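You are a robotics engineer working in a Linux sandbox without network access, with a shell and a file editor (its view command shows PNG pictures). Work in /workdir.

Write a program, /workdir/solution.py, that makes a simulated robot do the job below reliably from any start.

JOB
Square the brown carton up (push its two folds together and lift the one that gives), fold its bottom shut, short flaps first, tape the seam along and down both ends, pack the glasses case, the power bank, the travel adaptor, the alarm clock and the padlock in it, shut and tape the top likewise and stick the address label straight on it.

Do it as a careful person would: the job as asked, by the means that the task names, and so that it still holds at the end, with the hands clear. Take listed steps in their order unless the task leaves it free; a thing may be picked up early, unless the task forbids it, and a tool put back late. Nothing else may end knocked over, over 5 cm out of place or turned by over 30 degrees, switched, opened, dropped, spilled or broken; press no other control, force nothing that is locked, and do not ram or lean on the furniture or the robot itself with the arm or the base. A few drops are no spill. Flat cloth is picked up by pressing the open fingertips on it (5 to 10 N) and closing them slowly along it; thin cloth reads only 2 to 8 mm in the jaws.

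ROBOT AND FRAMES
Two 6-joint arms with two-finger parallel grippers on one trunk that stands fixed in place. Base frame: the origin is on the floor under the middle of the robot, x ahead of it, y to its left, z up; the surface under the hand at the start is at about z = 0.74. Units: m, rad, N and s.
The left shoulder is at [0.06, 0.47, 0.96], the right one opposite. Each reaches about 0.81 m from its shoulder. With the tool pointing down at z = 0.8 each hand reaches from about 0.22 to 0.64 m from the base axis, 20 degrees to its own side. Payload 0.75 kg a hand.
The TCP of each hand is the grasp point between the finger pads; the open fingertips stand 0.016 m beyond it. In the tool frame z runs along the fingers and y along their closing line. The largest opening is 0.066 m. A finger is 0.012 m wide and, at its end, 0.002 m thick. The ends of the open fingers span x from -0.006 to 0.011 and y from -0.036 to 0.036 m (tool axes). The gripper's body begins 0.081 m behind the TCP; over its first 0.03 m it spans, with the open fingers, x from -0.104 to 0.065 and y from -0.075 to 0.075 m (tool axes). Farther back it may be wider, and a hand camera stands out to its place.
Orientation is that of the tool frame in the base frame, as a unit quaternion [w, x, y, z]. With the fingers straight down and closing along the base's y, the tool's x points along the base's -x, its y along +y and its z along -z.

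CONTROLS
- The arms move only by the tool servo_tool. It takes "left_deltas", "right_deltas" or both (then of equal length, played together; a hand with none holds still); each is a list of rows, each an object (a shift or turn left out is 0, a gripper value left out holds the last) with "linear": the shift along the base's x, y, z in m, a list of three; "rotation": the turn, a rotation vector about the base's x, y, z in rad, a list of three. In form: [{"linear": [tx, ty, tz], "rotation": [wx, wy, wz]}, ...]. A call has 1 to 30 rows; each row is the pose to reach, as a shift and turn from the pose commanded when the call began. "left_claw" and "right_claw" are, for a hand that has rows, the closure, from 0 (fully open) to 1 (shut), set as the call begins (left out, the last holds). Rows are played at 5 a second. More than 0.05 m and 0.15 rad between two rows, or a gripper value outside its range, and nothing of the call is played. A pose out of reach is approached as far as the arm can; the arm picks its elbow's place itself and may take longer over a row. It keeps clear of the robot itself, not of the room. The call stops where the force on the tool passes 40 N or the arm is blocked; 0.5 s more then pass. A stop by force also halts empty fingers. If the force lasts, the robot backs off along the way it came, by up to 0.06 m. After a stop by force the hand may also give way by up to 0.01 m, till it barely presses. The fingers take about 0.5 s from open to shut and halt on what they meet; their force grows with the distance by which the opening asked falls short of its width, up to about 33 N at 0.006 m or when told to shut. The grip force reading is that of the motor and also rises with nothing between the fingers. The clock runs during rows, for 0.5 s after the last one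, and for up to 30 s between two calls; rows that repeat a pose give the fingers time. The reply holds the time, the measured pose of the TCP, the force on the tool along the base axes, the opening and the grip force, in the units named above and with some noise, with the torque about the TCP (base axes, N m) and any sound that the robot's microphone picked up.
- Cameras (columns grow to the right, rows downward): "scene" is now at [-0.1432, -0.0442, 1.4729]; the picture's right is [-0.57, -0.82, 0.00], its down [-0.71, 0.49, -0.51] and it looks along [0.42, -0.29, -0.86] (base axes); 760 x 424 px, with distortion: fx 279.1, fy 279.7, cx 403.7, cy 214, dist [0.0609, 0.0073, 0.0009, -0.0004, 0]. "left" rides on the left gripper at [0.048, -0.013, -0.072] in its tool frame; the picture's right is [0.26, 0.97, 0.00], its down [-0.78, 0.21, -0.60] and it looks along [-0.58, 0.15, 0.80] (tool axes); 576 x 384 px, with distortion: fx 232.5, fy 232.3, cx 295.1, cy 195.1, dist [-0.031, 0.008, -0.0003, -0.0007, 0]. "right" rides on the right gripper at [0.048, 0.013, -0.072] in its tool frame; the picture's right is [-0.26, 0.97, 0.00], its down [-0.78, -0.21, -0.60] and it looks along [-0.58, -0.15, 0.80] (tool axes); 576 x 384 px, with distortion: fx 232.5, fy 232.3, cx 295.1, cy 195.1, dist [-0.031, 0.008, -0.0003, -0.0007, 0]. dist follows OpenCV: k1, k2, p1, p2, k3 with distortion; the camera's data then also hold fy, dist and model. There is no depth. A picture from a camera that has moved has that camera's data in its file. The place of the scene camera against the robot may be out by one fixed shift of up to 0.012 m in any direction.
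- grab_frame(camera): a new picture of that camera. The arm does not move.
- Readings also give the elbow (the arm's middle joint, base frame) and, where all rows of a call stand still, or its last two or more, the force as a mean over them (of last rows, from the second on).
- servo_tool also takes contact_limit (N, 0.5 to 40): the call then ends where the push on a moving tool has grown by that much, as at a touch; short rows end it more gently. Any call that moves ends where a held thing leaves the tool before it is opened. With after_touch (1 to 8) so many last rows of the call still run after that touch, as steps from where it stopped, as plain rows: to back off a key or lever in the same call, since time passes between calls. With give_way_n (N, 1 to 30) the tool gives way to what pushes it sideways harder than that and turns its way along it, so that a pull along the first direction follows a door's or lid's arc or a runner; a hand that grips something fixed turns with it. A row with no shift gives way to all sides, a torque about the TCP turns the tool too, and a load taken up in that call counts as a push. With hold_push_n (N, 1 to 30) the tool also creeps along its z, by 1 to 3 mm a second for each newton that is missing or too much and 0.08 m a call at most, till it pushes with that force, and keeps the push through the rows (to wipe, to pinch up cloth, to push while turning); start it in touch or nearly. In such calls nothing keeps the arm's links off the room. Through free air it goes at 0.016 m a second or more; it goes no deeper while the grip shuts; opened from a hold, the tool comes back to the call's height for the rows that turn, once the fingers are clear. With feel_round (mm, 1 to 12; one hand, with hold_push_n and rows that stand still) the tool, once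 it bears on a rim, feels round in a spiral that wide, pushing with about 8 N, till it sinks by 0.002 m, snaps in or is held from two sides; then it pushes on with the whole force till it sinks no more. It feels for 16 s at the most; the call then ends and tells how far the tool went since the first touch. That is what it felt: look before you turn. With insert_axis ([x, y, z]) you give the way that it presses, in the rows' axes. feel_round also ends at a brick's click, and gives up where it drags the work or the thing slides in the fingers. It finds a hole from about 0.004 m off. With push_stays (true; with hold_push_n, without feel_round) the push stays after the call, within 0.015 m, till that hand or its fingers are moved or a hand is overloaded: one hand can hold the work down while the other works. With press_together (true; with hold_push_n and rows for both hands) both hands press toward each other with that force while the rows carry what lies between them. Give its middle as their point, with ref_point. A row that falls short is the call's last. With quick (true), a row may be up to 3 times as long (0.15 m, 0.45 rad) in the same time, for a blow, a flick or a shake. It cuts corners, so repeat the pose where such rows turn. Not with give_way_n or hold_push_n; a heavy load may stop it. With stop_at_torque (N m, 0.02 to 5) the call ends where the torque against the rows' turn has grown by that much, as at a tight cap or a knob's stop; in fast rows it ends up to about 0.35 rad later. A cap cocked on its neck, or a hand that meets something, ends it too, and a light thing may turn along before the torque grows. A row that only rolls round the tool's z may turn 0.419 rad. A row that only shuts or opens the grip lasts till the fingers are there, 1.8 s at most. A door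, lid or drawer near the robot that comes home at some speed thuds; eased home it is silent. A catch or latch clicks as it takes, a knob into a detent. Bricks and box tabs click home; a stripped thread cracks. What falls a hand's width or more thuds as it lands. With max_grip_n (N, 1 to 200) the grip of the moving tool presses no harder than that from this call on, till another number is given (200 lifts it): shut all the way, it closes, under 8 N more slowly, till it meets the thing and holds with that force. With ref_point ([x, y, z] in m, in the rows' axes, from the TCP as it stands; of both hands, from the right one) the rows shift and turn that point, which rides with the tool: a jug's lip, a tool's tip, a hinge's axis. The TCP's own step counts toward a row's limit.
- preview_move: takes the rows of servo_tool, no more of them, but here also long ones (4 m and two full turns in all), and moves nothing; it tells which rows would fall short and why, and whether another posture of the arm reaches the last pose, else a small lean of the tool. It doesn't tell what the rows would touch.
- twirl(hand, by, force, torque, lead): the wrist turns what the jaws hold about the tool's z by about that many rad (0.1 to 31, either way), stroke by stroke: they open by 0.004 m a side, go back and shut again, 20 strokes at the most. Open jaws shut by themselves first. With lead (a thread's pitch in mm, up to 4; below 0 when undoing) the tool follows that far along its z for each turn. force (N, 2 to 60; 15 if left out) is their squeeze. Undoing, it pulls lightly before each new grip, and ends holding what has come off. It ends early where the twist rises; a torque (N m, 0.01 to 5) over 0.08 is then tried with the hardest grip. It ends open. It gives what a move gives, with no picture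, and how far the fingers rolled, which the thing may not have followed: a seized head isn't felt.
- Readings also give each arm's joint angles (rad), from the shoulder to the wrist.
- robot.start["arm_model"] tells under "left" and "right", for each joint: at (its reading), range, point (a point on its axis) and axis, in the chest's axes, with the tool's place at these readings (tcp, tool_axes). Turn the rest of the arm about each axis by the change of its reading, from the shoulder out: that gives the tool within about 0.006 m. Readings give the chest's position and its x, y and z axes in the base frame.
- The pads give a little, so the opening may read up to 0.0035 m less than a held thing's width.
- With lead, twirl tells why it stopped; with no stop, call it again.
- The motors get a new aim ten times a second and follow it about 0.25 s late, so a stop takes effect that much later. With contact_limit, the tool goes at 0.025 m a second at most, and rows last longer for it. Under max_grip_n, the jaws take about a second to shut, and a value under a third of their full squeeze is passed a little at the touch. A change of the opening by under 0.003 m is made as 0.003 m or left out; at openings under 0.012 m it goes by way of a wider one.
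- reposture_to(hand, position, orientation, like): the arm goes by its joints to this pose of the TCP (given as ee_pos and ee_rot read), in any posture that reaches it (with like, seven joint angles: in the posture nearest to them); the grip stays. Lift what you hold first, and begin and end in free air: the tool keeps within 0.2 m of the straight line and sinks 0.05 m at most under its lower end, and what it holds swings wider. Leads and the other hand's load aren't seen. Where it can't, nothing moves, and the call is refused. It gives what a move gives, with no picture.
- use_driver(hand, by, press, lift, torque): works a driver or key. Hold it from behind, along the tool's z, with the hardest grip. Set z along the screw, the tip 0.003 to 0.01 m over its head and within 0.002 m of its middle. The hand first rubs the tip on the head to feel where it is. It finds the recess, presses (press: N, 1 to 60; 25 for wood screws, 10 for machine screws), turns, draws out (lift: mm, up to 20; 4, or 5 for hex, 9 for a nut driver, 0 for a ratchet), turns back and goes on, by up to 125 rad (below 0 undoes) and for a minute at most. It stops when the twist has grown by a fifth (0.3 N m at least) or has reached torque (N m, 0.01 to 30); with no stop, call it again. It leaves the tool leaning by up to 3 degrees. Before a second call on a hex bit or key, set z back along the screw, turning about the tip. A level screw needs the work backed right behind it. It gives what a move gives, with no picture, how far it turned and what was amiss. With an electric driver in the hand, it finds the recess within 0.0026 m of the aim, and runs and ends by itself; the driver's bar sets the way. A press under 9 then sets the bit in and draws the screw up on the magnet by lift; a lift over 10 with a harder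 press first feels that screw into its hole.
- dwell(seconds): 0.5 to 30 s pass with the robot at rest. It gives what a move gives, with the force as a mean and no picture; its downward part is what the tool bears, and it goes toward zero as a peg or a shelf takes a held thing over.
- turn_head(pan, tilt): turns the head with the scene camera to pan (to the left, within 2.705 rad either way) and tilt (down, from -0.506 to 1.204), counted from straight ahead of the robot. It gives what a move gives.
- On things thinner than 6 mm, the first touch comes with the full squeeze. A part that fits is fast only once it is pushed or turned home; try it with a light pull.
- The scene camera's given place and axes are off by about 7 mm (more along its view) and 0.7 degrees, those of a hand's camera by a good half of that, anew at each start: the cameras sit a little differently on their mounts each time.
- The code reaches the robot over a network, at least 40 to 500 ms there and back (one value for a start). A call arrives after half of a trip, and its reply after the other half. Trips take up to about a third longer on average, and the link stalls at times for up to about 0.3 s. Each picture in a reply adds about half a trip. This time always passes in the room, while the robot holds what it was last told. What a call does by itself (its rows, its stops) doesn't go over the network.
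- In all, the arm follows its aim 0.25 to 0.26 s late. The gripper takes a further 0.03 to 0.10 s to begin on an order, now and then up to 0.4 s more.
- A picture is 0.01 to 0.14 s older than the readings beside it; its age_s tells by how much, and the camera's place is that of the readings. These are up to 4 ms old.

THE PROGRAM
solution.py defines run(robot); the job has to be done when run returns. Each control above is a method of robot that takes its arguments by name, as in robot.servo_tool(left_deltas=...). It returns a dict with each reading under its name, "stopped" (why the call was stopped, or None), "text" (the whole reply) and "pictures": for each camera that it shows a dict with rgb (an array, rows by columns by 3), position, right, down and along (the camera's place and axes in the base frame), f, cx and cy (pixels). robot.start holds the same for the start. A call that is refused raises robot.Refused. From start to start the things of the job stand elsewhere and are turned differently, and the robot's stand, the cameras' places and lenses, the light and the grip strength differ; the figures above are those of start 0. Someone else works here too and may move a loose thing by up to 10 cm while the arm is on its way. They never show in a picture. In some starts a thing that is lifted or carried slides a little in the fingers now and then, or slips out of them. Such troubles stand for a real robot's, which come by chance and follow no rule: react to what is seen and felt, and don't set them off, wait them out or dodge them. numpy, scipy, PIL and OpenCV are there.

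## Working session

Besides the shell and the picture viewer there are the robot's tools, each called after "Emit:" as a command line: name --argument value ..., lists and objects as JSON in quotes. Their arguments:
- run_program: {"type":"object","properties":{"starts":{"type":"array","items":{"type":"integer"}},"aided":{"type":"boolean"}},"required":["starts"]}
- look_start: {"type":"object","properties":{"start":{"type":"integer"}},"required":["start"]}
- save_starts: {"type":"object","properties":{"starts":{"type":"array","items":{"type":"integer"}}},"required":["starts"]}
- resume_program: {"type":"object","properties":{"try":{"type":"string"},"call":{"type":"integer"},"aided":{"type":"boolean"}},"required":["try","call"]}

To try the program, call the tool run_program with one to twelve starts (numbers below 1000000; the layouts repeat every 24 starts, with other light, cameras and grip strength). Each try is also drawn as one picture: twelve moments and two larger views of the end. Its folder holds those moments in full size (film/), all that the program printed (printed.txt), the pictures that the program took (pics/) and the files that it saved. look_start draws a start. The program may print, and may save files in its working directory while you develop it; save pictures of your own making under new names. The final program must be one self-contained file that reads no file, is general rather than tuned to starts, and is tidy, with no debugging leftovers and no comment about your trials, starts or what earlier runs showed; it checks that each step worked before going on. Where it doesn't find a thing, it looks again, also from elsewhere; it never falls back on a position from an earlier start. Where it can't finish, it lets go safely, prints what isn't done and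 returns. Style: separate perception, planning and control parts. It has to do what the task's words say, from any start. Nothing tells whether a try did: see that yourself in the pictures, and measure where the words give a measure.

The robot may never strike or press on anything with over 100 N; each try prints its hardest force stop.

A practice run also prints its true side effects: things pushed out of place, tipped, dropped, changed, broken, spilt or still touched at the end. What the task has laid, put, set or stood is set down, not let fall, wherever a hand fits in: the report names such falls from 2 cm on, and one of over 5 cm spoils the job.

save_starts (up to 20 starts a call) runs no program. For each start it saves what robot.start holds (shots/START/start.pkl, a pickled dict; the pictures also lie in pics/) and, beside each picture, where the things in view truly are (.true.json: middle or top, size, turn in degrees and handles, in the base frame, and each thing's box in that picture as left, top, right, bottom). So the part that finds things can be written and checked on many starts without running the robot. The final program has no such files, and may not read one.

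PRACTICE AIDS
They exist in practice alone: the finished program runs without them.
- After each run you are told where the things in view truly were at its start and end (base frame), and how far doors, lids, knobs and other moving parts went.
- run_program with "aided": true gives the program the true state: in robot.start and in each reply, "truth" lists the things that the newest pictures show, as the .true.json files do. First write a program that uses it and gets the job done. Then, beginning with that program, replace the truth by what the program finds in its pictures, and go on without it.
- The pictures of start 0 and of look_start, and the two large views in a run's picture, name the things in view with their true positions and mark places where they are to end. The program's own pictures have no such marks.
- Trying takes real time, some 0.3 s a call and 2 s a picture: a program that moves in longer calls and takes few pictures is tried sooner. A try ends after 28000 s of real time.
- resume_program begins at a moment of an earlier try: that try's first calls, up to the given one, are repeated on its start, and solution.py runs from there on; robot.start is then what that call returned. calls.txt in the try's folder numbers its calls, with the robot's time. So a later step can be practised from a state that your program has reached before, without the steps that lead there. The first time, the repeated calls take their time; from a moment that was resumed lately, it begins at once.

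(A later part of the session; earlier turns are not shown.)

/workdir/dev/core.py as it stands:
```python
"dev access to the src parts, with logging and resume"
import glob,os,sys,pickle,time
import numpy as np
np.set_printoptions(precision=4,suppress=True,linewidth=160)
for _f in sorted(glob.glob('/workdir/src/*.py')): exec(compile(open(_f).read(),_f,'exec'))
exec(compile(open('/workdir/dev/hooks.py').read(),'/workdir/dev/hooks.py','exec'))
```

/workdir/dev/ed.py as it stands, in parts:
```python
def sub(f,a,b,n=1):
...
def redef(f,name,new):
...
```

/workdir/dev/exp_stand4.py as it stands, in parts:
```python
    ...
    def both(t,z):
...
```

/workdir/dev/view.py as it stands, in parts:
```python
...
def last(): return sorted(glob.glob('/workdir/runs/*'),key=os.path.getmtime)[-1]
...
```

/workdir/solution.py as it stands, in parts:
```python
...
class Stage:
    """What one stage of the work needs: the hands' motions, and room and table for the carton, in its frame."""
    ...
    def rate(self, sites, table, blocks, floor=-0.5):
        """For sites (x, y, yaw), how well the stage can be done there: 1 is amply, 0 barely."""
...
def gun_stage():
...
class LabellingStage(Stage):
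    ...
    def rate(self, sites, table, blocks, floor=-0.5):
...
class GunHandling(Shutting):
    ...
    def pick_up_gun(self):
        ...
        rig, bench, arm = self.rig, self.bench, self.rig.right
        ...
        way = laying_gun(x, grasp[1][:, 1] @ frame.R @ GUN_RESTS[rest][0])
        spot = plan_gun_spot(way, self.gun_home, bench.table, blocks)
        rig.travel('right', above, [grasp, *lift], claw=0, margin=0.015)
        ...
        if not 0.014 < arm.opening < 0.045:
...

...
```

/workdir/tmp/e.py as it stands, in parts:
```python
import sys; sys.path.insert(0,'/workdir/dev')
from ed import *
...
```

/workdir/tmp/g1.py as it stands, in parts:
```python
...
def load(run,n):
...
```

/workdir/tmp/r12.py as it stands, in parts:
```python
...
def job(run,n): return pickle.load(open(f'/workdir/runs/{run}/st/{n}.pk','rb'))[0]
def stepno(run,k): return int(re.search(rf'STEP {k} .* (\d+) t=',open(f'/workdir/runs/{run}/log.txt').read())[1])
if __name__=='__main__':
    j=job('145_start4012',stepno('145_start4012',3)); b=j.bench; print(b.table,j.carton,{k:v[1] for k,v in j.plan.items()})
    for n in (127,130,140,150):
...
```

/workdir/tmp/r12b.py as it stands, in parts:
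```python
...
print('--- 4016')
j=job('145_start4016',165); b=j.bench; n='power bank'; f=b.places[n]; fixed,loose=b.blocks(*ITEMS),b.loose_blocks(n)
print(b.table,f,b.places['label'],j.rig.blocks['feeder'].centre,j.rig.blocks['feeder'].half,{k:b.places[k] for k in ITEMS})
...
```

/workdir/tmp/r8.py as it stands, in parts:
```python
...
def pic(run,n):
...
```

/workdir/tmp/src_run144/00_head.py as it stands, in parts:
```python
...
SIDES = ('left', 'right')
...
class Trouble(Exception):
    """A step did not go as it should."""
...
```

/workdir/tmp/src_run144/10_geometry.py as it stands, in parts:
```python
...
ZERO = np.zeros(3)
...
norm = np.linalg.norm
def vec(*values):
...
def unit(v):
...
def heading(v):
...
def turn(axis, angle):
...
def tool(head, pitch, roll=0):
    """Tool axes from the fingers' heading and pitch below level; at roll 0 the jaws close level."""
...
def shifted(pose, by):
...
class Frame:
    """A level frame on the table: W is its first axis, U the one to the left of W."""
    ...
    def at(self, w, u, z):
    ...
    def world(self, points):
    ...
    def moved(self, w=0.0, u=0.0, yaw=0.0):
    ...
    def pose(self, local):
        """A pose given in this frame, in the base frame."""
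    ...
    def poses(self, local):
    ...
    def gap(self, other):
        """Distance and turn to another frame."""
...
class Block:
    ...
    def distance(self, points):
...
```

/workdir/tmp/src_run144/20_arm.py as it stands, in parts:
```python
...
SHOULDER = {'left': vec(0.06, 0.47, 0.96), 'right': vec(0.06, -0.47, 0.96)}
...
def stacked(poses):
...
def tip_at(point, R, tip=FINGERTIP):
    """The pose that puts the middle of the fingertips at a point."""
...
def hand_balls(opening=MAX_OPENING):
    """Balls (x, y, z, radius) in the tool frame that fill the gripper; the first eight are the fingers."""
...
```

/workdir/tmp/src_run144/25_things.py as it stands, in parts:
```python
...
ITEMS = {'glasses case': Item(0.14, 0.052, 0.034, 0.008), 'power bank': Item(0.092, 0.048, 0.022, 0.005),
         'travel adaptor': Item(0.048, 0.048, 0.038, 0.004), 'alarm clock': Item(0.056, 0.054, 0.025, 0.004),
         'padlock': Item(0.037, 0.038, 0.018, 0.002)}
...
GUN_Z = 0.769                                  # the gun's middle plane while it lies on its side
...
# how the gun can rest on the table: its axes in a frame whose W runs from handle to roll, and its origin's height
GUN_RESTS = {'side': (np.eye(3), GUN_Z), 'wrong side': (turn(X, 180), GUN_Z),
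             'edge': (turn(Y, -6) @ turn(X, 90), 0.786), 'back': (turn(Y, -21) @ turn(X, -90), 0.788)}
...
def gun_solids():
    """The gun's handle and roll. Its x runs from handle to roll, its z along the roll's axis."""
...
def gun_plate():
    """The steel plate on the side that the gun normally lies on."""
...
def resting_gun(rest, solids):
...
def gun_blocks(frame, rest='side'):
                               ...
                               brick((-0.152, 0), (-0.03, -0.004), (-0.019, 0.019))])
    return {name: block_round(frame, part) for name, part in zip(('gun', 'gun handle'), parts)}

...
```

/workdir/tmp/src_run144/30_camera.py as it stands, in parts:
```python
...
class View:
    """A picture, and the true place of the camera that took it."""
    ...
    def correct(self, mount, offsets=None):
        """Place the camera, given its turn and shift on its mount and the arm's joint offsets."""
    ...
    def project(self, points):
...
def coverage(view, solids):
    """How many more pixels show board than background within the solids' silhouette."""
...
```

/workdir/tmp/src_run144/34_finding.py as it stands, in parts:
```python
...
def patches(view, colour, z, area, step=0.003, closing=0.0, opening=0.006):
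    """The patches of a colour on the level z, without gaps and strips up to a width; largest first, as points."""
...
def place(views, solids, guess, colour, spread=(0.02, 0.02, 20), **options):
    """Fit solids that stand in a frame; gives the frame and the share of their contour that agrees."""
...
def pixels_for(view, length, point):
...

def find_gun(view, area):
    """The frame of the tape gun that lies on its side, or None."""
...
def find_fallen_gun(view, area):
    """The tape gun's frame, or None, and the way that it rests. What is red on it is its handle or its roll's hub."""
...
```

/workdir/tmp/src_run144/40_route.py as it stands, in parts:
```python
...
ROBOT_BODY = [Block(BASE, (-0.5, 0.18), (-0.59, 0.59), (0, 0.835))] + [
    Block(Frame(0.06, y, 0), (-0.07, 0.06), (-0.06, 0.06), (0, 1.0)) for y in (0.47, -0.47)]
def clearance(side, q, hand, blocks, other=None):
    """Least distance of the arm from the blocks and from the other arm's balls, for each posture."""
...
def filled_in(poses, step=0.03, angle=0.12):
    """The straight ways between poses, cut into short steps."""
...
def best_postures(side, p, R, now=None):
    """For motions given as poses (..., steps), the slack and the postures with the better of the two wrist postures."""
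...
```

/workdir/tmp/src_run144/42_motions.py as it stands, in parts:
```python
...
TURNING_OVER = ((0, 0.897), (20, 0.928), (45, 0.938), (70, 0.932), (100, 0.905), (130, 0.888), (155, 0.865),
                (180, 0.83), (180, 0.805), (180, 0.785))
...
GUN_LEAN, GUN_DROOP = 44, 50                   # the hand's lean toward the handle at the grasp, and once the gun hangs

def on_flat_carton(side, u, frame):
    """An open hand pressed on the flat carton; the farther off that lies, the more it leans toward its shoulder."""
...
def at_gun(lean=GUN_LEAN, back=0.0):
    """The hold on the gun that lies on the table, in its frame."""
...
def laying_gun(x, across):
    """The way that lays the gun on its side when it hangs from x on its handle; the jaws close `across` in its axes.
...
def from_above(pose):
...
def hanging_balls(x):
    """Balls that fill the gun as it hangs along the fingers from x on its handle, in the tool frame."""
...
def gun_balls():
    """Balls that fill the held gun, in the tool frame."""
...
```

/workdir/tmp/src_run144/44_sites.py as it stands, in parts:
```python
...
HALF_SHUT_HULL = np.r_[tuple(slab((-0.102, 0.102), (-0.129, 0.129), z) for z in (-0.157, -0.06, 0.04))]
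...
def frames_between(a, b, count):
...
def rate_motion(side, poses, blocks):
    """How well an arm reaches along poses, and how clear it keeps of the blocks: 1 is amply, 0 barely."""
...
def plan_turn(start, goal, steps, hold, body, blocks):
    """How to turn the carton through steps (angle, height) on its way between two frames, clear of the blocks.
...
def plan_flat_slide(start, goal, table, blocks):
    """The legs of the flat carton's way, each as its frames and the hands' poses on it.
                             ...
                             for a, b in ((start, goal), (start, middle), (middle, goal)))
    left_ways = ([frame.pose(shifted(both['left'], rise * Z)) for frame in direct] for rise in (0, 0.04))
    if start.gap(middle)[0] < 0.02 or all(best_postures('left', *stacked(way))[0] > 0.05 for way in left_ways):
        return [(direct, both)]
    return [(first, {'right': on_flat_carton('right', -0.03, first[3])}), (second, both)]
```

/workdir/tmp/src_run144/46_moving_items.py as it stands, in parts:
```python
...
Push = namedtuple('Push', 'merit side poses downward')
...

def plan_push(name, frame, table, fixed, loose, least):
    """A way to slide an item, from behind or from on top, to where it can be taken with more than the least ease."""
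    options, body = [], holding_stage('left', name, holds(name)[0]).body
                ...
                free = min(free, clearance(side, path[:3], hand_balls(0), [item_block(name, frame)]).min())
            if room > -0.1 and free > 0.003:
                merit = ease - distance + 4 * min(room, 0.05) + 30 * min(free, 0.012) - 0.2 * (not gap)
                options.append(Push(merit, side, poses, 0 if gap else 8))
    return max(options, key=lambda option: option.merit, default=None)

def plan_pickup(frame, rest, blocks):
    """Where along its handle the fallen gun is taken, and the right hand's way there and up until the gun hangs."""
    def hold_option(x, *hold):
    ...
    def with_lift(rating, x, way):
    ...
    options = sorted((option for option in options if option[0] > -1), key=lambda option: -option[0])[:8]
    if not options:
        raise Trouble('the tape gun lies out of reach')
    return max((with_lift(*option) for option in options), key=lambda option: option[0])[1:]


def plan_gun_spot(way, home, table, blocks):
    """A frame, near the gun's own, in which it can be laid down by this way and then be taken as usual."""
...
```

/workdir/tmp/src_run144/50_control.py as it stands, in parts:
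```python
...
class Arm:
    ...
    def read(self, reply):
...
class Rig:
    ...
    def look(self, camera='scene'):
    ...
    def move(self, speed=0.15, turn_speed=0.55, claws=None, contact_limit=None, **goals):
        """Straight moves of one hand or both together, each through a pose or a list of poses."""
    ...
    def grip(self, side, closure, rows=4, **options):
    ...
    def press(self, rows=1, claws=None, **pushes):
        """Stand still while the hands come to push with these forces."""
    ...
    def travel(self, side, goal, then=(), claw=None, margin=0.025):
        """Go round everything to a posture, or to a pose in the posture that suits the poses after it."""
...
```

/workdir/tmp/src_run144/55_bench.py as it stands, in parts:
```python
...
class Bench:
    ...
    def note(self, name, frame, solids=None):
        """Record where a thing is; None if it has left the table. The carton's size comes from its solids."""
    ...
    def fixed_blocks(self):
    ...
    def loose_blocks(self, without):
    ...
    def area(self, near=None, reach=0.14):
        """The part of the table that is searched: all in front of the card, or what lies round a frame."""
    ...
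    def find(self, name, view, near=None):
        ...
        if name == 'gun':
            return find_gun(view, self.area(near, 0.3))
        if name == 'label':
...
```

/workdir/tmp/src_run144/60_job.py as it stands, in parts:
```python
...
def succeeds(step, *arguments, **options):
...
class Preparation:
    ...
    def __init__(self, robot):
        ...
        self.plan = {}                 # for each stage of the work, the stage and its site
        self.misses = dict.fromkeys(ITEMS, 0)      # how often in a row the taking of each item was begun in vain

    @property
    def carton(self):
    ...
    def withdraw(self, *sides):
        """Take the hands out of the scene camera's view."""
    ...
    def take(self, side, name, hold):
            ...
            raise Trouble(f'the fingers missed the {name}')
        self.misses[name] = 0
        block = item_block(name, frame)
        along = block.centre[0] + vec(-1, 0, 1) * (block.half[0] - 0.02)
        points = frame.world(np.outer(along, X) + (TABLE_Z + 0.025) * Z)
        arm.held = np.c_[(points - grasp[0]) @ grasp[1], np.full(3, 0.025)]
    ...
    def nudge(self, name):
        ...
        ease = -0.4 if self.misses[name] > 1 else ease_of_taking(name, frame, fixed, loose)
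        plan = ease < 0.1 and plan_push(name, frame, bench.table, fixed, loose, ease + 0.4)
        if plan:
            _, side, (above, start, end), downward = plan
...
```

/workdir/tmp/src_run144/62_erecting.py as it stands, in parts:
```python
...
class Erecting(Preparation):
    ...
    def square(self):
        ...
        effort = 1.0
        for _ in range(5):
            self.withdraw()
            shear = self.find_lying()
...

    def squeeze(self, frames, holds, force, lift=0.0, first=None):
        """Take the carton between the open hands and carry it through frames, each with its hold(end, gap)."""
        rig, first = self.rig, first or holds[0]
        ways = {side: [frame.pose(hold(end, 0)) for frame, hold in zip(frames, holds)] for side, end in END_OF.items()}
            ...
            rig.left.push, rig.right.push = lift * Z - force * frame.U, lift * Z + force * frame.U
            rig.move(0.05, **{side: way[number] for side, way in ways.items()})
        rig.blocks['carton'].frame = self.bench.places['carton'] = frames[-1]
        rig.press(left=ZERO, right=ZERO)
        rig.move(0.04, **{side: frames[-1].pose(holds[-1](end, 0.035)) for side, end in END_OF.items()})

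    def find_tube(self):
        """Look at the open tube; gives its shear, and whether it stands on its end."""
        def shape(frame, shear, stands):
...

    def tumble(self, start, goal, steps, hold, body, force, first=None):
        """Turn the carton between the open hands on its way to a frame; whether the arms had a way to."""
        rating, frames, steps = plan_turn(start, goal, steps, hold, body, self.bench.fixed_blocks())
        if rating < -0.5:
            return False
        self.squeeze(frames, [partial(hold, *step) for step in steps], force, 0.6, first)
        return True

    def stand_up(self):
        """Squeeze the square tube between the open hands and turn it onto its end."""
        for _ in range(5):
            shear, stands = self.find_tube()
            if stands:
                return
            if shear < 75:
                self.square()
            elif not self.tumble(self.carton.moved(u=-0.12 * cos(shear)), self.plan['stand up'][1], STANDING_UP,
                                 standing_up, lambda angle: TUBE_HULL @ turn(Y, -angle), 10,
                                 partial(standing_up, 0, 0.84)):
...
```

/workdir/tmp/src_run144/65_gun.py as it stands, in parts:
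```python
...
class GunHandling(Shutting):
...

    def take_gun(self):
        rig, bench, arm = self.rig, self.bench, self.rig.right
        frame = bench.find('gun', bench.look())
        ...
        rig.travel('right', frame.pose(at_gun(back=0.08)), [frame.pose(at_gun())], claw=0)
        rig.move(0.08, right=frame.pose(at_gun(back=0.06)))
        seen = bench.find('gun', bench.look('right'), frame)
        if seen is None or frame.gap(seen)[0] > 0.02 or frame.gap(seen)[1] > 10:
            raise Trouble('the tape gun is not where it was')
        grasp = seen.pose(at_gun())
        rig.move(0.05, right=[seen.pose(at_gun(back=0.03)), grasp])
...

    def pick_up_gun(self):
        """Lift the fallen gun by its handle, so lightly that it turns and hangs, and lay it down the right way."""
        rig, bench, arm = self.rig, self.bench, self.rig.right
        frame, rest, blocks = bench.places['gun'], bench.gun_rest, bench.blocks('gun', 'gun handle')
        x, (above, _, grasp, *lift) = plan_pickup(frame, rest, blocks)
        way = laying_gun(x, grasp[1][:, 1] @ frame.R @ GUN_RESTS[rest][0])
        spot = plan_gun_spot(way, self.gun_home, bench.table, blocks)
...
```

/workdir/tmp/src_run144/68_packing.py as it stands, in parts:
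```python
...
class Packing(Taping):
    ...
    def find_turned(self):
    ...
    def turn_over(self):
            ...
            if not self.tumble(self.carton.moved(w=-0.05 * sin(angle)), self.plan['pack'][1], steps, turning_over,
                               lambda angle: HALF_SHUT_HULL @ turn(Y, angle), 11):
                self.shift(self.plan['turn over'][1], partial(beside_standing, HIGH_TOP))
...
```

View /workdir/tmp/v.png

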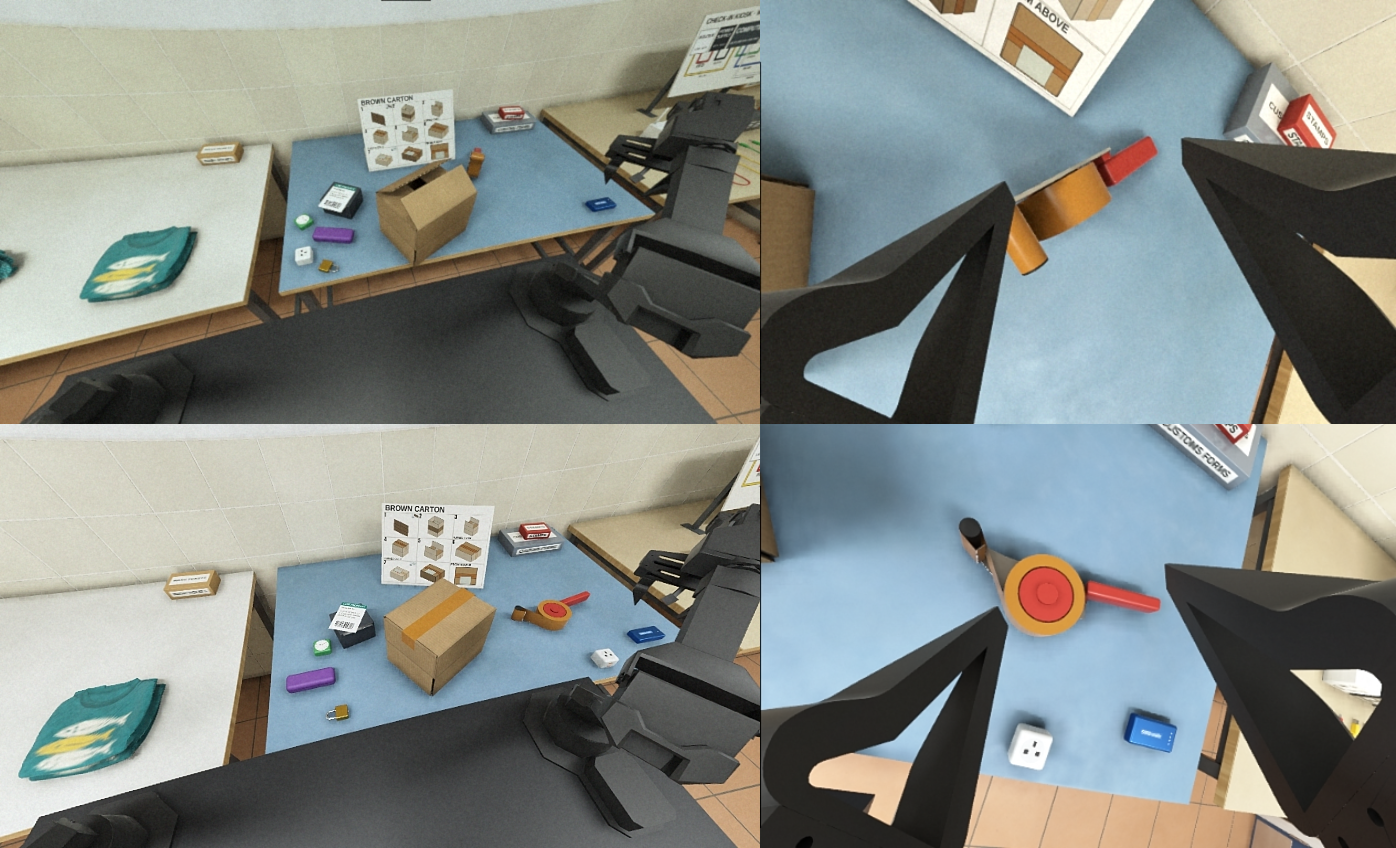

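```bash
cd /workdir; cat > tmp/e24.py <<'P'
import sys; sys.path.insert(0,'/workdir/dev')
from ed import *
# gun: near guess, re-aim
redef('34','find_gun','''
def find_gun(view, area, near=None):
    """The frame of the tape gun that lies on its side, or None."""
    found, guesses = [(None, 0.33)], [near] if near else []
    for points in patches(view, is_red_or_orange, GUN_Z + 0.01, area, closing=0.03)[:2]:
        centre = points.mean(0)
        axis = np.linalg.svd(points - centre, full_matrices=False)[2][0]
        guesses += [Frame(*centre[:2], heading(way) - 10).moved(w=-0.005) for way in (axis, -axis)]
    for guess in guesses:
        reach = max(pixels_for(view, 0.015, guess.at(0, 0, GUN_Z + 0.01)), 8)
        found.append(place([view], resting_gun('side', gun_solids()), guess, is_gun, reaches=(reach, reach / 2, 3, 2)))
    return max(found, key=lambda result: result[1])[0]
''')
sub('55','find_gun(view, self.area(near, 0.3))','find_gun(view, self.area(near, 0.3), near)')
sub('65','''        rig.move(0.08, right=frame.pose(at_gun(back=0.06)))
        seen = bench.find('gun', bench.look('right'), frame)
        if seen is None or frame.gap(seen)[0] > 0.02 or frame.gap(seen)[1] > 10:
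            raise Trouble('the tape gun is not where it was')
        grasp''','''        seen = self.home_in_on_gun(frame)
        grasp''')
sub('65','''    def take_gun(self):
''','''    def home_in_on_gun(self, frame):
        """Bring the right hand over the gun, guided by its camera; gives the gun's frame."""
        for _ in range(3):
            self.rig.move(0.08, right=frame.pose(at_gun(back=0.06)))
            seen = self.bench.find('gun', self.bench.look('right'), frame)
            if seen is None or frame.gap(seen)[0] > 0.04 or frame.gap(seen)[1] > 15:
                break
            if frame.gap(seen)[0] < 0.02 and frame.gap(seen)[1] < 10:
                return seen
            frame = seen
        raise Trouble('the tape gun is not where it was')

    def take_gun(self):
''')
# gun: drag
sub('46','''and the right hand's way there and up until the gun hangs."""''','''and the right hand's way there and up until it hangs; or None."""''')
sub('46','''    if not options:
        raise Trouble('the tape gun lies out of reach')
    return max((with_lift(*option) for option in options), key=lambda option: option[0])[1:]
''','''    options = sorted((with_lift(*option) for option in options), key=lambda option: -option[0])
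    return next(((x, way) for _, x, way in options if rate_motion('right', way, blocks)[0] > -0.8), None)


def plan_drag(frame, rest, blocks):
    """The right hand's way as it draws the fallen gun by its roll to where the handle is in easy reach."""
    handle, roll, plate = resting_gun(rest, [*gun_solids(), gun_plate()])
    outline, options = np.r_[handle, roll, plate], []
    for step in product((0, -0.06, -0.12), (0.1, 0, -0.1, -0.2), (0, 35, -35)):
        frames = frames_between(frame, Frame(*(frame.numbers + step)), 6)
        gaps = np.min([block.distance(np.array([f.world(outline) for f in frames])).min(1) for block in blocks], 0)
        free = 1 + min(gaps.min() - min(gaps[0], 0.02), 0) / 0.015
        remaining = norm(frames[-1].world(handle.mean(0))[:2] - (0.45, -0.6))
        for head, pitch in product((0, 180), (90, 70, 50, 110, 130)):
            hold = tip_at(roll.mean(0) + 0.022 * Z, tool(head, pitch))
            way = [shifted(frame.pose(hold), 0.06 * Z), *(f.pose(hold) for f in frames)]
            rating = min(free, *rate_motion('right', way + [shifted(way[-1], 0.06 * Z)], blocks))
            options.append((rating - 6 * remaining - abs(pitch - 90) / 200, way))
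    return max(options, key=lambda option: option[0])[1]
''')
sub('65','''        x, (above, _, grasp, *lift) = plan_pickup(frame, rest, blocks)
''','''        pickup = plan_pickup(frame, rest, blocks)
        if pickup is None:
            return self.drag_gun(*plan_drag(frame, rest, blocks))
        x, (above, _, grasp, *lift) = pickup
''')
sub('65','''    def pick_up_gun(self):
''','''    def drag_gun(self, above, hold, *way):
        """Draw the fallen gun nearer. The fingers pinch its roll if that stands on edge, and else press on it."""
        rig = self.rig
        rig.travel('right', above, [hold, *way], claw=0, margin=0.015)
        succeeds(rig.move, 0.03, contact_limit=14, right=hold)
        if self.bench.gun_rest in ('edge', 'back'):
            rig.grip('right', 1, 7, max_grip_n=15)
        else:
            rig.press(right=-10 * Z)
        rig.right.push = rig.right.push + 3 * unit(way[-1][0] - hold[0])
        rig.move(0.04, 0.3, right=list(way))
        rig.press(right=ZERO)
        rig.grip('right', 0, max_grip_n=200)
        rig.move(0.06, right=shifted(way[-1], 0.06 * Z))

    def pick_up_gun(self):
''')
sub('65','''        for _ in range(5):
            if self.gun_home is None:''','''        for _ in range(7):
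            if self.gun_home is None:''')
# pushes that were in vain
sub('46','''def plan_push(name, frame, table, fixed, loose, least):
    """A way to slide an item, from behind or from on top, to where it can be taken with more than the least ease."""''',
'''def plan_push(name, frame, table, fixed, loose, in_vain, least):
    """A way to slide an item, from behind or from on top, to where it can be taken with more than the least ease.

    Pushes like those that were made in vain come last.
    """''')
sub('46','''            if room > -0.1 and free > 0.003:
                merit = ease - distance + 4 * min(room, 0.05) + 30 * min(free, 0.012) - 0.2 * (not gap)
                options.append(Push(merit, side, poses, 0 if gap else 8))
''','''            if room > -0.1 and free > (0 if in_vain else 0.003):
                downward = 0 if gap else 8
                merit = ease - distance + 4 * min(room, 0.05) + 30 * min(free, 0.012) - 0.2 * (not gap)
                merit -= sum(push.side == side and push.downward == downward for push in in_vain)
                options.append(Push(merit, side, poses, downward))
''')
sub('60','''was begun in vain
''','''was begun in vain
        self.pushes = {name: [] for name in ITEMS}     # where each item lay when it was pushed, and how that was done
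''')
sub('60','''        plan = ease < 0.1 and plan_push(name, frame, bench.table, fixed, loose, ease + 0.4)
''','''        in_vain = [push for start, push in self.pushes[name] if start.gap(frame)[0] < 0.02]
        plan = ease < 0.1 and plan_push(name, frame, bench.table, fixed, loose, in_vain, ease + 0.4)
''')
sub('60','''            self.misses[name] = 0
            self.withdraw(SIDES[side == 'left'])
''','''            self.misses[name] = 0
            self.pushes[name].append((frame, plan))
            self.withdraw(SIDES[side == 'left'])
''')
# flat slide
redef('42','on_flat_carton','''
def on_flat_carton(side, u, frame, w=-0.015, swing=0):
    """An open hand pressed on the flat carton; the farther off that lies, the more it leans toward its shoulder."""
    point = vec(w, u, 0.751)
    reach = frame.world(point) - SHOULDER[side]
    pitch = np.interp(norm(reach[:2]), (0.3, 0.45, 0.7), (85, 70, 42))
    return tip_at(point, tool(heading(reach) + swing - frame.yaw, pitch))
''')
sub('44','''    left_ways = ([frame.pose(shifted(both['left'], rise * Z)) for frame in direct] for rise in (0, 0.04))
    if start.gap(middle)[0] < 0.02 or all(best_postures('left', *stacked(way))[0] > 0.05 for way in left_ways):
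        return [(direct, both)]
''','''
    def rate_left(pose):
        return np.min([rate_motion('left', [frame.pose(shifted(pose, rise * Z)) for frame in direct], blocks)
                       for rise in (0, 0.04)], 0)

    if rate_left(both['left'])[0] < 0 and (start.gap(middle)[0] < 0.02 or start.yaw > goal.yaw + 15):
        options = [on_flat_carton('left', u, direct[3], w, swing)
                   for u, w, swing in product((0.095, 0.115), (-0.015, 0.04, 0.08), (0, 15, -15))]
        both['left'] = max(options, key=lambda pose: min(1, *rate_left(pose)))
    if start.gap(middle)[0] < 0.02 or rate_left(both['left'])[0] > 1 / 3:
        return [(direct, both)]
''')
P
python3 tmp/e24.py
cat > tmp/t24.py <<'P'
import sys; sys.path.insert(0,'/workdir/tmp')
from r12 import *
import time
j=job('145_start4012',stepno('145_start4012',3)); b=j.bench; goal=j.plan['square'][1]; print('goal',goal,'start',j.carton)
for start in (j.carton,Frame(0.385,-0.205,28.3),Frame(0.3725,-0.233,30),Frame(0.36,-0.22,45),Frame(0.39,-0.21,15),Frame(0.39,-0.21,-25)):
    for frames,hands in plan_flat_slide(start,goal,b.table,b.fixed_blocks()):
        print(start,frames[-1],{s:(p[0][:2].round(3).tolist(),rate_motion(s,[shifted(frames[0].pose(p),0.04*Z)]+[fr.pose(p) for fr in frames],b.fixed_blocks()).round(1).tolist()) for s,p in hands.items()})
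j=job('145_start4016',165); b=j.bench; n='power bank'; f=b.places[n]; fixed,loose=b.blocks(*ITEMS),b.loose_blocks(n)
vain=[]
for k in range(3):
    p=plan_push(n,f,b.table,fixed,loose,vain,-1.56); print(round(p.merit,2),p.side,p.downward,p.poses[1][0],p.poses[2][0]); vain.append(p)
print('--- 4013')
j=job('145_start4013',stepno('145_start4013',8)); b=j.bench; rig=j.rig; print(j.gun_home,b.places,j.carton)
v=pic('144_start4013',397).correct(rig.scene_error); v.table_colour=b.tints['scene']; f,rest=find_fallen_gun(v,b.area()); print(f,rest)
home=j.gun_home or b.places['gun']; b.gun_rest=rest; b.note('gun',f); blocks=b.blocks('gun','gun handle')
for nme in ITEMS: b.note(nme,b.find(nme,v) or b.places[nme]); print(nme,b.places[nme])
blocks=b.blocks('gun','gun handle')
print('take',rate_motion('right',f.poses([at_gun(back=0.08),at_gun(),shifted(at_gun(),0.06*Z)]),blocks))
x,way=plan_pickup(f,rest,blocks); lay=laying_gun(x,way[2][1][:,1]@f.R@GUN_RESTS[rest][0]); spot=plan_gun_spot(lay,home,b.table,blocks); print(x,spot,home)
b.note('gun',None)
for what,w,held in (('lay',spot.poses(lay),hanging_balls(x)),('home',from_above(home.pose(at_gun(GUN_DROOP))),gun_balls())):
    room,path=best_postures('right',*stacked(filled_in(w)))
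    print(what,room,{k:round(float(clearance('right',path[0],np.r_[hand_balls(0.022),held],[bl])),3) for k,bl in {**rig.blocks,'body':ROBOT_BODY[0]}.items()})
print('--- 4010-like')
for f,rest in ((Frame(0.62,-0.46,160),'edge'),(Frame(0.65,-0.5,190),'back'),(Frame(0.64,-0.55,170),'side'),(Frame(0.66,-0.52,140),'wrong side')):
    t=time.time(); pk=plan_pickup(f,rest,blocks); w=plan_drag(f,rest,blocks); print(f,rest,pk and pk[0],w[1][0],w[-1][0],round(float(heading(w[-1][1][:,1])-heading(w[1][1][:,1]))),w[1][1][2,2].round(2),rate_motion('right',w,blocks),round(time.time()-t,1))
P
python3 tmp/t24.py; tail -12 runs/144_start4013/calls.txt | cut -c1-200
```

```text
goal (0.3900, -0.2400, 10.0) start (0.5355, -0.3049, -9.5)
(0.5355, -0.3049, -9.5) (0.4100, -0.2200, -9.5) {'right': ([-0.016, -0.031], [4.3, 4.8])}
(0.5355, -0.3049, -9.5) (0.3900, -0.2400, 10.0) {'left': ([-0.019, 0.103], [1.3, 3.1]), 'right': ([-0.013, -0.17], [5.3, 5.4])}
(0.3850, -0.2050, 28.3) (0.3900, -0.2400, 10.0) {'left': ([-0.02, 0.103], [1.1, 1.2]), 'right': ([-0.015, -0.17], [5.1, 5.1])}
(0.3725, -0.2330, 30.0) (0.3900, -0.2400, 10.0) {'left': ([0.035, 0.122], [1.3, 2.4]), 'right': ([-0.015, -0.17], [5.3, 5.2])}
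(0.3600, -0.2200, 45.0) (0.3900, -0.2400, 10.0) {'left': ([0.038, 0.123], [1.4, 1.1]), 'right': ([-0.016, -0.17], [4.9, 5.0])}
(0.3900, -0.2100, 15.0) (0.3900, -0.2400, 10.0) {'left': ([-0.017, 0.104], [1.1, 3.9]), 'right': ([-0.014, -0.17], [5.5, 5.3])}
(0.3900, -0.2100, -25.0) (0.4400, -0.2200, -25.0) {'right': ([-0.015, -0.031], [5.0, 4.7])}
(0.3900, -0.2100, -25.0) (0.3900, -0.2400, 10.0) {'left': ([-0.02, 0.103], [-0.1, -0.6]), 'right': ([-0.013, -0.169], [5.2, 5.2])}
PUSH 0 power bank (0.5071, 0.0971, -4.0) -2.0 ('right', array([-0.11 ,  0.008,  0.   ]), 8, 38)
1.25 right 8 [0.5007 0.089  0.7748] [0.391  0.0967 0.7748]
PUSH 0 power bank (0.5071, 0.0971, -4.0) -2.0 ('left', array([-0.003, -0.04 ,  0.   ]), 8, 70)
1.21 left 8 [0.5052 0.0977 0.7783] [0.5024 0.0578 0.7783]
PUSH 0 power bank (0.5071, 0.0971, -4.0) -2.0 ('left', array([-0.131,  0.009,  0.   ]), 0, 70)
1.19 left 0 [0.577  0.0926 0.7633] [0.4464 0.1018 0.7633]
--- 4013
(0.4825, -0.7648, 21.6) {'carton': (0.4150, -0.2581, 29.6), 'gun': (0.4825, -0.7648, 21.6), 'label': (0.5563, -0.0141, 15.1), 'glasses case': (0.4000, 0.1400, 90.0), 'power bank': (0.3200, -0.9600, 90.0), 'travel adaptor': (0.2600, -0.7600, 0.0), 'alarm clock': (0.5000, 0.1000, 60.0), 'padlock': (0.2800, 0.0600, 90.0)} (0.4150, -0.2581, 29.6)
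(0.4778, -0.7421, 101.0) side
glasses case (0.4016, 0.1420, 89.9)
power bank (0.3173, -0.9593, 89.7)
travel adaptor (0.2587, -0.7589, -0.6)
alarm clock (0.5260, 0.1010, 80.6)
padlock (0.2748, 0.0665, 94.5)
take [-3.4926  3.8721]
-0.125 (0.4800, -0.6900, 30.0) (0.4825, -0.7648, 21.6)
lay 0.22421901551179213 {'table': 0.06, 'card': -0.074, 'carton': 0.214, 'feeder': 0.454, 'glasses case': 0.642, 'power bank': 0.394, 'alarm clock': 0.604, 'travel adaptor': 0.346, 'padlock': 0.627, 'body': 0.22}
home 0.3913909264387715 {'table': 0.026, 'card': 0.171, 'carton': 0.29, 'feeder': 0.598, 'glasses case': 0.724, 'power bank': 0.061, 'alarm clock': 0.758, 'travel adaptor': 0.058, 'padlock': 0.68, 'body': 0.198}
--- 4010-like
(0.6200, -0.4600, 160.0) edge None [ 0.5803 -0.4453  0.8391] [ 0.4759 -0.5252  0.8391] -35 -1.0 [2.0616 1.3073] 0.6
(0.6500, -0.5000, 190.0) back None [ 0.6057 -0.5081  0.8301] [ 0.4984 -0.732   0.8301] 35 -1.0 [1.0458 1.3573] 0.6
(0.6400, -0.5500, 170.0) side None [ 0.5914 -0.5526  0.8059] [ 0.4714 -0.6526  0.8059] 0 -0.77 [4.417  4.1722] 0.6
(0.6600, -0.5200, 140.0) wrong side None [ 0.6296 -0.4801  0.8045] [ 0.538  -0.5699  0.8045] -35 -0.94 [2.9613 2.3495] 0.6
388 875.0 s servo_tool
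389 875.8 s reposture_to
390 877.0 s servo_tool
391 877.7 s servo_tool
392 879.1 s servo_tool
393 880.7 s servo_tool
394 883.1 s servo_tool
395 884.5 s servo_tool
396 885.4 s servo_tool
397 886.2 s reposture_to
398 888.6 s servo_tool
399 889.4 s reposture_to
```

```bash
cd /workdir; cat > tmp/e25.py <<'P'
import sys; sys.path.insert(0,'/workdir/dev')
from ed import *
redef('46','plan_gun_spot','''
def plan_gun_spot(way, held, home, table, blocks):
    """A frame, near the gun's own, in which the held gun can be laid down by this way and then be taken as usual."""
    (p, R), around = way[0], np.array([X, -X, Y, -Y])[:, None]
    hanging = p + held[:, :3] @ R.T + held[:, 3:] * around
    stage = gun_stage() + Stage([('right', way)], hanging.reshape(-1, 3), ())
    grid = product(np.arange(0.36, 0.68, 0.02), np.arange(-0.9, -0.35, 0.03), range(-75, 76, 15))
    spots = np.array([home.numbers, *grid])
    merit = np.minimum(stage.rate(spots, table, blocks, -9), 1) - norm((spots - home.numbers) * (1, 1, 0.002), axis=1)
    return Frame(*spots[merit.argmax()])
''')
sub('65','plan_gun_spot(way, self.gun_home,','plan_gun_spot(way, hanging_balls(x), self.gun_home,')
P
python3 tmp/e25.py; sed -i 's/plan_gun_spot(lay,home/plan_gun_spot(lay,hanging_balls(x),home/; s/^print(.--- 4010-like.)/c=rig.blocks["card"]; print(c.frame,c.centre,c.half,(gun_stage()).rate(spot.numbers[None],b.table,blocks,-9)); sys.exit()/' tmp/t24.py; python3 tmp/t24.py | tail -4
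grep -l "extra=.*9:" runs/*/solution.py | head; cat runs/146_start4017/log.txt | cut -c1-220 | head -50
```

```text
-0.125 (0.4800, -0.6900, -15.0) (0.4825, -0.7648, 21.6)
lay 0.18465353282170271 {'table': 0.06, 'card': 0.099, 'carton': 0.249, 'feeder': 0.58, 'glasses case': 0.672, 'power bank': 0.342, 'alarm clock': 0.723, 'travel adaptor': 0.339, 'padlock': 0.633, 'body': 0.217}
home 0.3913909264387715 {'table': 0.026, 'card': 0.171, 'carton': 0.29, 'feeder': 0.598, 'glasses case': 0.724, 'power bank': 0.061, 'alarm clock': 0.758, 'travel adaptor': 0.058, 'padlock': 0.68, 'body': 0.198}
(0.8220, -0.1618, -19.1) [ 0.0725 -0.204   0.51  ] [0.0775 0.2277 0.51  ] [2.2467]
runs/146_start4017/solution.py
STEP 9 turn the carton over 347 t=0 cpu=0
[348 t=804] l p=[0.176 0.615 1.088] e=[ 0  0 -1] re=[0 0 0] f=[3 3 3] op=0.066
[349 t=804] r p=[ 0.174 -0.616  1.09 ] e=[-1  0  1] re=[0 0 0] f=[ 2 -3  4] op=0.0658
FIT 350 (0.4229, -0.2520, 13.4) [90.5 87.3 90.  86.4 89.9] | T [0.331, -0.276, 0.886] yaw 14.0 tilt 90 frontB=90.1 rightB=89.9
[352 t=806] l p=[0.176 0.615 1.088] e=[ 0  0 -1] re=[0 0 0] f=[2 3 2] op=0.066
[353 t=806] r p=[ 0.174 -0.616  1.09 ] e=[-1  0  1] re=[0 0 0] f=[ 2 -3  4] op=0.0658
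FIT 354 (0.4229, -0.2520, 13.4) [90.5 87.1 90.  86.4 89.9] | T [0.331, -0.276, 0.886] yaw 14.0 tilt 90 frontB=90.1 rightB=89.9
[355 t=812] l p=[ 0.376 -0.079  0.9  ] e=[-5 -2  1] re=[ 0  0 -1] f=[-6  9  4] op=0.066
[356 t=816] r p=[ 0.461 -0.427  0.901] e=[-3  0  1] re=[0 0 0] f=[-9  3  3] op=0.0658
[357 t=817] l p=[ 0.392 -0.107  0.899] e=[2 4 0] re=[0 0 0] f=[-8 16  4] op=0.066
[357 t=817] r p=[ 0.457 -0.4    0.9  ] e=[ 0 -7  1] re=[ 0 -1  0] f=[12 -9 -6] op=0.0658
  T [0.33, -0.275, 0.886] yaw 13.0 tilt 90 leftB=89.9 frontB=90.1 left=90 backB=90.2 rightB=89.9 back=90 backT=0.9
[359 t=819] l p=[ 0.394 -0.109  0.901] e=[4 3 1] re=[ 0 -1  0] f=[-7 22  4] op=0.066
[359 t=819] r p=[ 0.456 -0.4    0.9  ] e=[ 0 -8  1] re=[ 0 -1  0] f=[  8 -15  -5] op=0.0658
[360 t=820] l p=[ 0.394 -0.109  0.901] e=[4 3 2] re=[ 0 -1  0] f=[-7 22  4] op=0.066
[360 t=820] r p=[ 0.456 -0.4    0.9  ] e=[ 0 -8  1] re=[ 0 -1  0] f=[  8 -15  -5] op=0.0658
  T [0.33, -0.276, 0.886] yaw 13.0 tilt 90 leftB=89.9 frontB=90.1 left=90 backB=90.2 rightB=89.9 back=90 backT=0.9
[362 t=821] l p=[ 0.398 -0.109  0.927] e=[ 9  6 -1] re=[ 0 -1  1] f=[ 8 -1 -8] op=0.0658
[362 t=821] r p=[ 0.455 -0.402  0.928] e=[-1 -5  1] re=[0 0 0] f=[  8 -14  -1] op=0.0658
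  T [0.333, -0.277, 0.886] yaw 13.0 tilt 82 leftB=89.9 frontB=90.1 left=90 backB=90.2 rightB=89.9 back=90 frontT=-0.9 backT=0.9
[364 t=823] l p=[ 0.394 -0.116  0.939] e=[4 3 3] re=[-1  1  0] f=[-9 19  4] op=0.0658
[364 t=823] r p=[ 0.457 -0.405  0.938] e=[-2 -5  2] re=[0 1 0] f=[-9 -8  5] op=0.0658
  T [0.338, -0.282, 0.884] yaw 15.0 tilt 77 leftB=89.9 frontB=90.1 left=90 backB=90.2 rightB=89.9 back=90 frontT=1 backT=0.9
[366 t=825] l p=[ 0.399 -0.118  0.935] e=[8 5 5] re=[-1  0  1] f=[-10  24   5] op=0.0658
[366 t=825] r p=[ 0.46  -0.407  0.937] e=[ 1 -3  6] re=[0 0 0] f=[-6 -7  8] op=0.0649
  T [0.348, -0.282, 0.885] yaw 13.0 tilt 88 leftB=89.9 frontB=90.1 left=90 backB=90.2 rightB=89.9 back=90 frontT=10.5 backT=0.9
[368 t=826] l p=[ 0.403 -0.125  0.931] e=[13  4 26] re=[-3  0  1] f=[-10  26  13] op=0.0638
[368 t=826] r p=[ 0.46  -0.415  0.914] e=[ 1 -5  8] re=[ 1  0 -1] f=[ -3 -10  11] op=0.0645
  T [0.367, -0.285, 0.886] yaw 13.0 tilt 90 leftB=89.9 frontB=90.1 left=90 backB=90.1 rightB=89.9 back=90 frontT=-1
[370 t=828] l p=[ 0.4   -0.133  0.915] e=[10  2 24] re=[-2 -1  1] f=[-10  21  10] op=0.0649
[370 t=828] r p=[ 0.46  -0.421  0.897] e=[ 1 -6  6] re=[ 1 -1 -1] f=[-10  -6   8] op=0.0649
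  T [0.377, -0.289, 0.886] yaw 13.0 tilt 90 leftB=89.9 frontB=90.1 left=90 backB=90.1 rightB=89.9 back=90 frontT=-4 backT=4.7
[372 t=830] l p=[ 0.402 -0.139  0.9  ] e=[13  2 28] re=[-4  0  1] f=[-5 18  9] op=0.066
[372 t=830] r p=[ 0.461 -0.428  0.883] e=[ 3 -9 11] re=[ 1  0 -1] f=[ 12 -17   2] op=0.066
  T [0.374, -0.296, 0.886] yaw 12.0 tilt 90 leftB=89.9 frontB=90.1 left=90 backB=90.1 rightB=89.9 back=90 frontT=-0.6 backT=1.1
[374 t=832] l p=[ 0.39  -0.147  0.85 ] e=[ 4  1 10] re=[-1 -1  0] f=[-6 20  5] op=0.066
[374 t=832] r p=[ 0.454 -0.432  0.845] e=[  0 -10   5] re=[ 0  0 -1] f=[ 12 -17  -3] op=0.0658
  T [0.374, -0.301, 0.886] yaw 13.0 tilt 90 leftB=89.9 frontB=90.1 left=90 backB=90.1 rightB=89.9 back=90
[376 t=833] l p=[ 0.374 -0.159  0.829] e=[-11 -11  14] re=[-1  0 -1] f=[-6 10  7] op=0.066
[376 t=833] r p=[ 0.448 -0.406  0.817] e=[-6 16  2] re=[1 1 3] f=[-8  2  4] op=0.0658
  T [0.628, -0.228, 0.973] yaw 15.0 tilt 163 leftB=89.9 frontB=90.1 left=90 backB=90.1 rightB=89.9 leftT=0.7 back=90 backT=1.5
[378 t=834] l p=[ 0.372 -0.161  0.811] e=[-13 -13  15] re=[-2 -1 -2] f=[-6 10  7] op=0.066
[378 t=834] r p=[ 0.448 -0.402  0.797] e=[-6 20  2] re=[1 1 3] f=[-9  2  4] op=0.0658
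  T [0.801, -0.17, 0.79] yaw 8.0 tilt 90 leftB=89.9 frontB=90.1 left=90 backB=90.1 leftT=0.7 back=90 right=90
[380 t=836] l p=[ 0.385 -0.153  0.804] e=[ 0 -5  8] re=[-1 -1 -1] f=[0 0 3] op=0.066
[380 t=836] r p=[ 0.453 -0.421  0.794] e=[-1  1 -1] re=[0 0 0] f=[-3  2  2] op=0.0658
[381 t=838] l p=[ 0.377 -0.115  0.794] e=[ 0 -1 -1] re=[0 0 0] f=[  8 -14 -11] op=0.066
[381 t=838] r p=[ 0.462 -0.455  0.796] e=[-1  2  1] re=[0 0 0] f=[-9  5  4] op=0.0658
  T [0.801, -0.17, 0.79] yaw 8.0 tilt 90 leftB=89.9 left=90 backB=90.1 back=90 right=90
[383 t=844] l p=[0.175 0.618 1.09 ] e=[0 2 1] re=[0 0 0] f=[3 3 4] op=0.066
```

```bash
cd /workdir; cat > tmp/e26.py <<'P'
import sys; sys.path.insert(0,'/workdir/dev')
from ed import *
sub('62','''    def squeeze(self, frames, holds, force, lift=0.0, first=None):
        """Take the carton between the open hands and carry it through frames, each with its hold(end, gap)."""
''','''    def squeeze(self, frames, holds, force, lift=0.0, first=None, left_behind=lambda number: False):
        """Take the carton between the open hands and carry it through frames, each with its hold(end, gap).

        If it is left behind at one of them, the hands go back the way they came.
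        """
''')
sub('62','''            rig.move(0.05, **{side: way[number] for side, way in ways.items()})
''','''            rig.move(0.05, **{side: way[number] for side, way in ways.items()})
            if left_behind(number):
                print('the carton slides between the hands')
                rig.move(0.05, **{side: way[number::-1] for side, way in ways.items()})
                frames, holds = frames[:1], [first]
                break
''')
redef('62','tumble','''
    def tumble(self, start, goal, steps, hold, body, force, first=None):
        """Turn the carton between the open hands on its way to a frame; whether the arms had a way to."""
        rating, frames, steps = plan_turn(start, goal, steps, hold, body, self.bench.fixed_blocks())
        if rating < -0.5:
            return False

        def left_behind(number):
            if number != np.argmax(steps[:, 0] - steps[0, 0] > 60):
                return False
            view = self.bench.look()
            turned, *unturned = (coverage(view, [frames[place].world(body(steps[step, 0]) + steps[step, 1] * Z)])
                                 for place, step in ((number, number), (number, 0), (0, 0)))
            return max(unturned) > 1.15 * turned

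        self.squeeze(frames, [partial(hold, *step) for step in steps], force, 0.6, first, left_behind)
        return True
''')
sub('68','''        for _ in range(5):
            angle = self.find_turned()''','''        for force in (11, 13, 15, 16, 16):
            angle = self.find_turned()''')
sub('68','turn(Y, angle), 11):','turn(Y, angle), force):')
P
python3 tmp/e26.py
cat > tmp/t26.py <<'P'
import sys; sys.path.insert(0,'/workdir/tmp')
from r12 import *
j=job('146_start4017',355); b=j.bench
body=lambda a: HALF_SHUT_HULL@turn(Y,a)
r,frames,steps=plan_turn(j.carton,j.plan['pack'][1],TURNING_OVER,turning_over,body,b.fixed_blocks()); tiles=[]
for n,k in ((365,2),(367,3),(369,4)):
    v=View(pickle.load(open(f'/workdir/runs/146_start4017/my/{n}_scene.pkl','rb'))) if 0 else None
    d=pickle.load(open(f'/workdir/runs/146_start4017/my/{n}_scene.pkl','rb'))
    v=d if isinstance(d,View) else View(d).correct(j.rig.scene_error); v.table_colour=b.tints['scene']
    S=[frames[p].world(body(steps[s,0])+steps[s,1]*Z) for p,s in ((k,k),(k,0),(0,0))]
    print(n,steps[k],[coverage(v,[s]) for s in S])
    im=np.ascontiguousarray(v.rgb[:,:,::-1].astype(np.uint8))
    for s,c in zip(S,((0,255,0),(0,0,255),(255,0,0))): cv2.polylines(im,[cv2.convexHull(v.project(s).astype(np.int32))],1,c)
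    tiles.append(cv2.resize(im[100:320,320:560],None,fx=2,fy=2))
cv2.imwrite('/workdir/tmp/v.png',np.hstack(tiles))
P
python3 tmp/t26.py
```

```text
Traceback (most recent call last):
  File "/workdir/tmp/t26.py", line 9, in <module>
    v=d if isinstance(d,View) else View(d).correct(j.rig.scene_error); v.table_colour=b.tints['scene']
                                   ~~~~^^^
  File "/workdir/src/30_camera.py", line 10, in __init__
    self.rgb = picture['rgb'].astype(np.float32)
               ~~~~~~~^^^^^^^
KeyError: 'rgb'
```

View /workdir/tmp/v.png

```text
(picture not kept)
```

```bash
cd /workdir; grep -n "pkl" dev/hooks.py tmp/g1.py | head -5; python3 - <<'P'
import re
s=open('/workdir/tmp/t26.py').read()
s=s.replace("    v=d if isinstance(d,View) else View(d).correct(j.rig.scene_error); v.table_colour=b.tints['scene']\n",
"    d=dict(d.get('pic',d.get('picture',d))); d['rgb']=cv2.imread(f'/workdir/runs/146_start4017/my/{n}_scene.png')[:,:,::-1]; print(list(d)); v=View(d).correct(j.rig.scene_error); v.table_colour=b.tints['scene']\n")
open('/workdir/tmp/t26.py','w').write(s)
P
python3 tmp/t26.py
```

```text
dev/hooks.py:16:        pickle.dump({'pic':{k:v for k,v in p.items() if k!='rgb'},'truth':r.get('truth'),'arms':{k:dict(s.arms[k].__dict__) for k in SIDES},'scene_error':s.scene_error},open(name+'.pkl','wb'))
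tmp/g1.py:4:    f=(glob.glob(f'/workdir/runs/{run}/my/{int(n):03d}_*.pkl') or glob.glob(f'/workdir/runs/{run}*/my/{int(n):03d}_*.pkl'))[0]; d=pickle.load(open(f,'rb')); arms={}
['position', 'right', 'down', 'along', 'f', 'cx', 'cy', 'fy', 'dist', 'model', 'age_s', 'rgb']
365 [45.     0.938] [np.int64(6604), np.int64(7286), np.int64(7379)]
['position', 'right', 'down', 'along', 'f', 'cx', 'cy', 'fy', 'dist', 'model', 'age_s', 'rgb']
367 [70.     0.932] [np.int64(4358), np.int64(7385), np.int64(7716)]
['position', 'right', 'down', 'along', 'f', 'cx', 'cy', 'fy', 'dist', 'model', 'age_s', 'rgb']
369 [100.      0.905] [np.int64(4164), np.int64(7238), np.int64(7531)]
```

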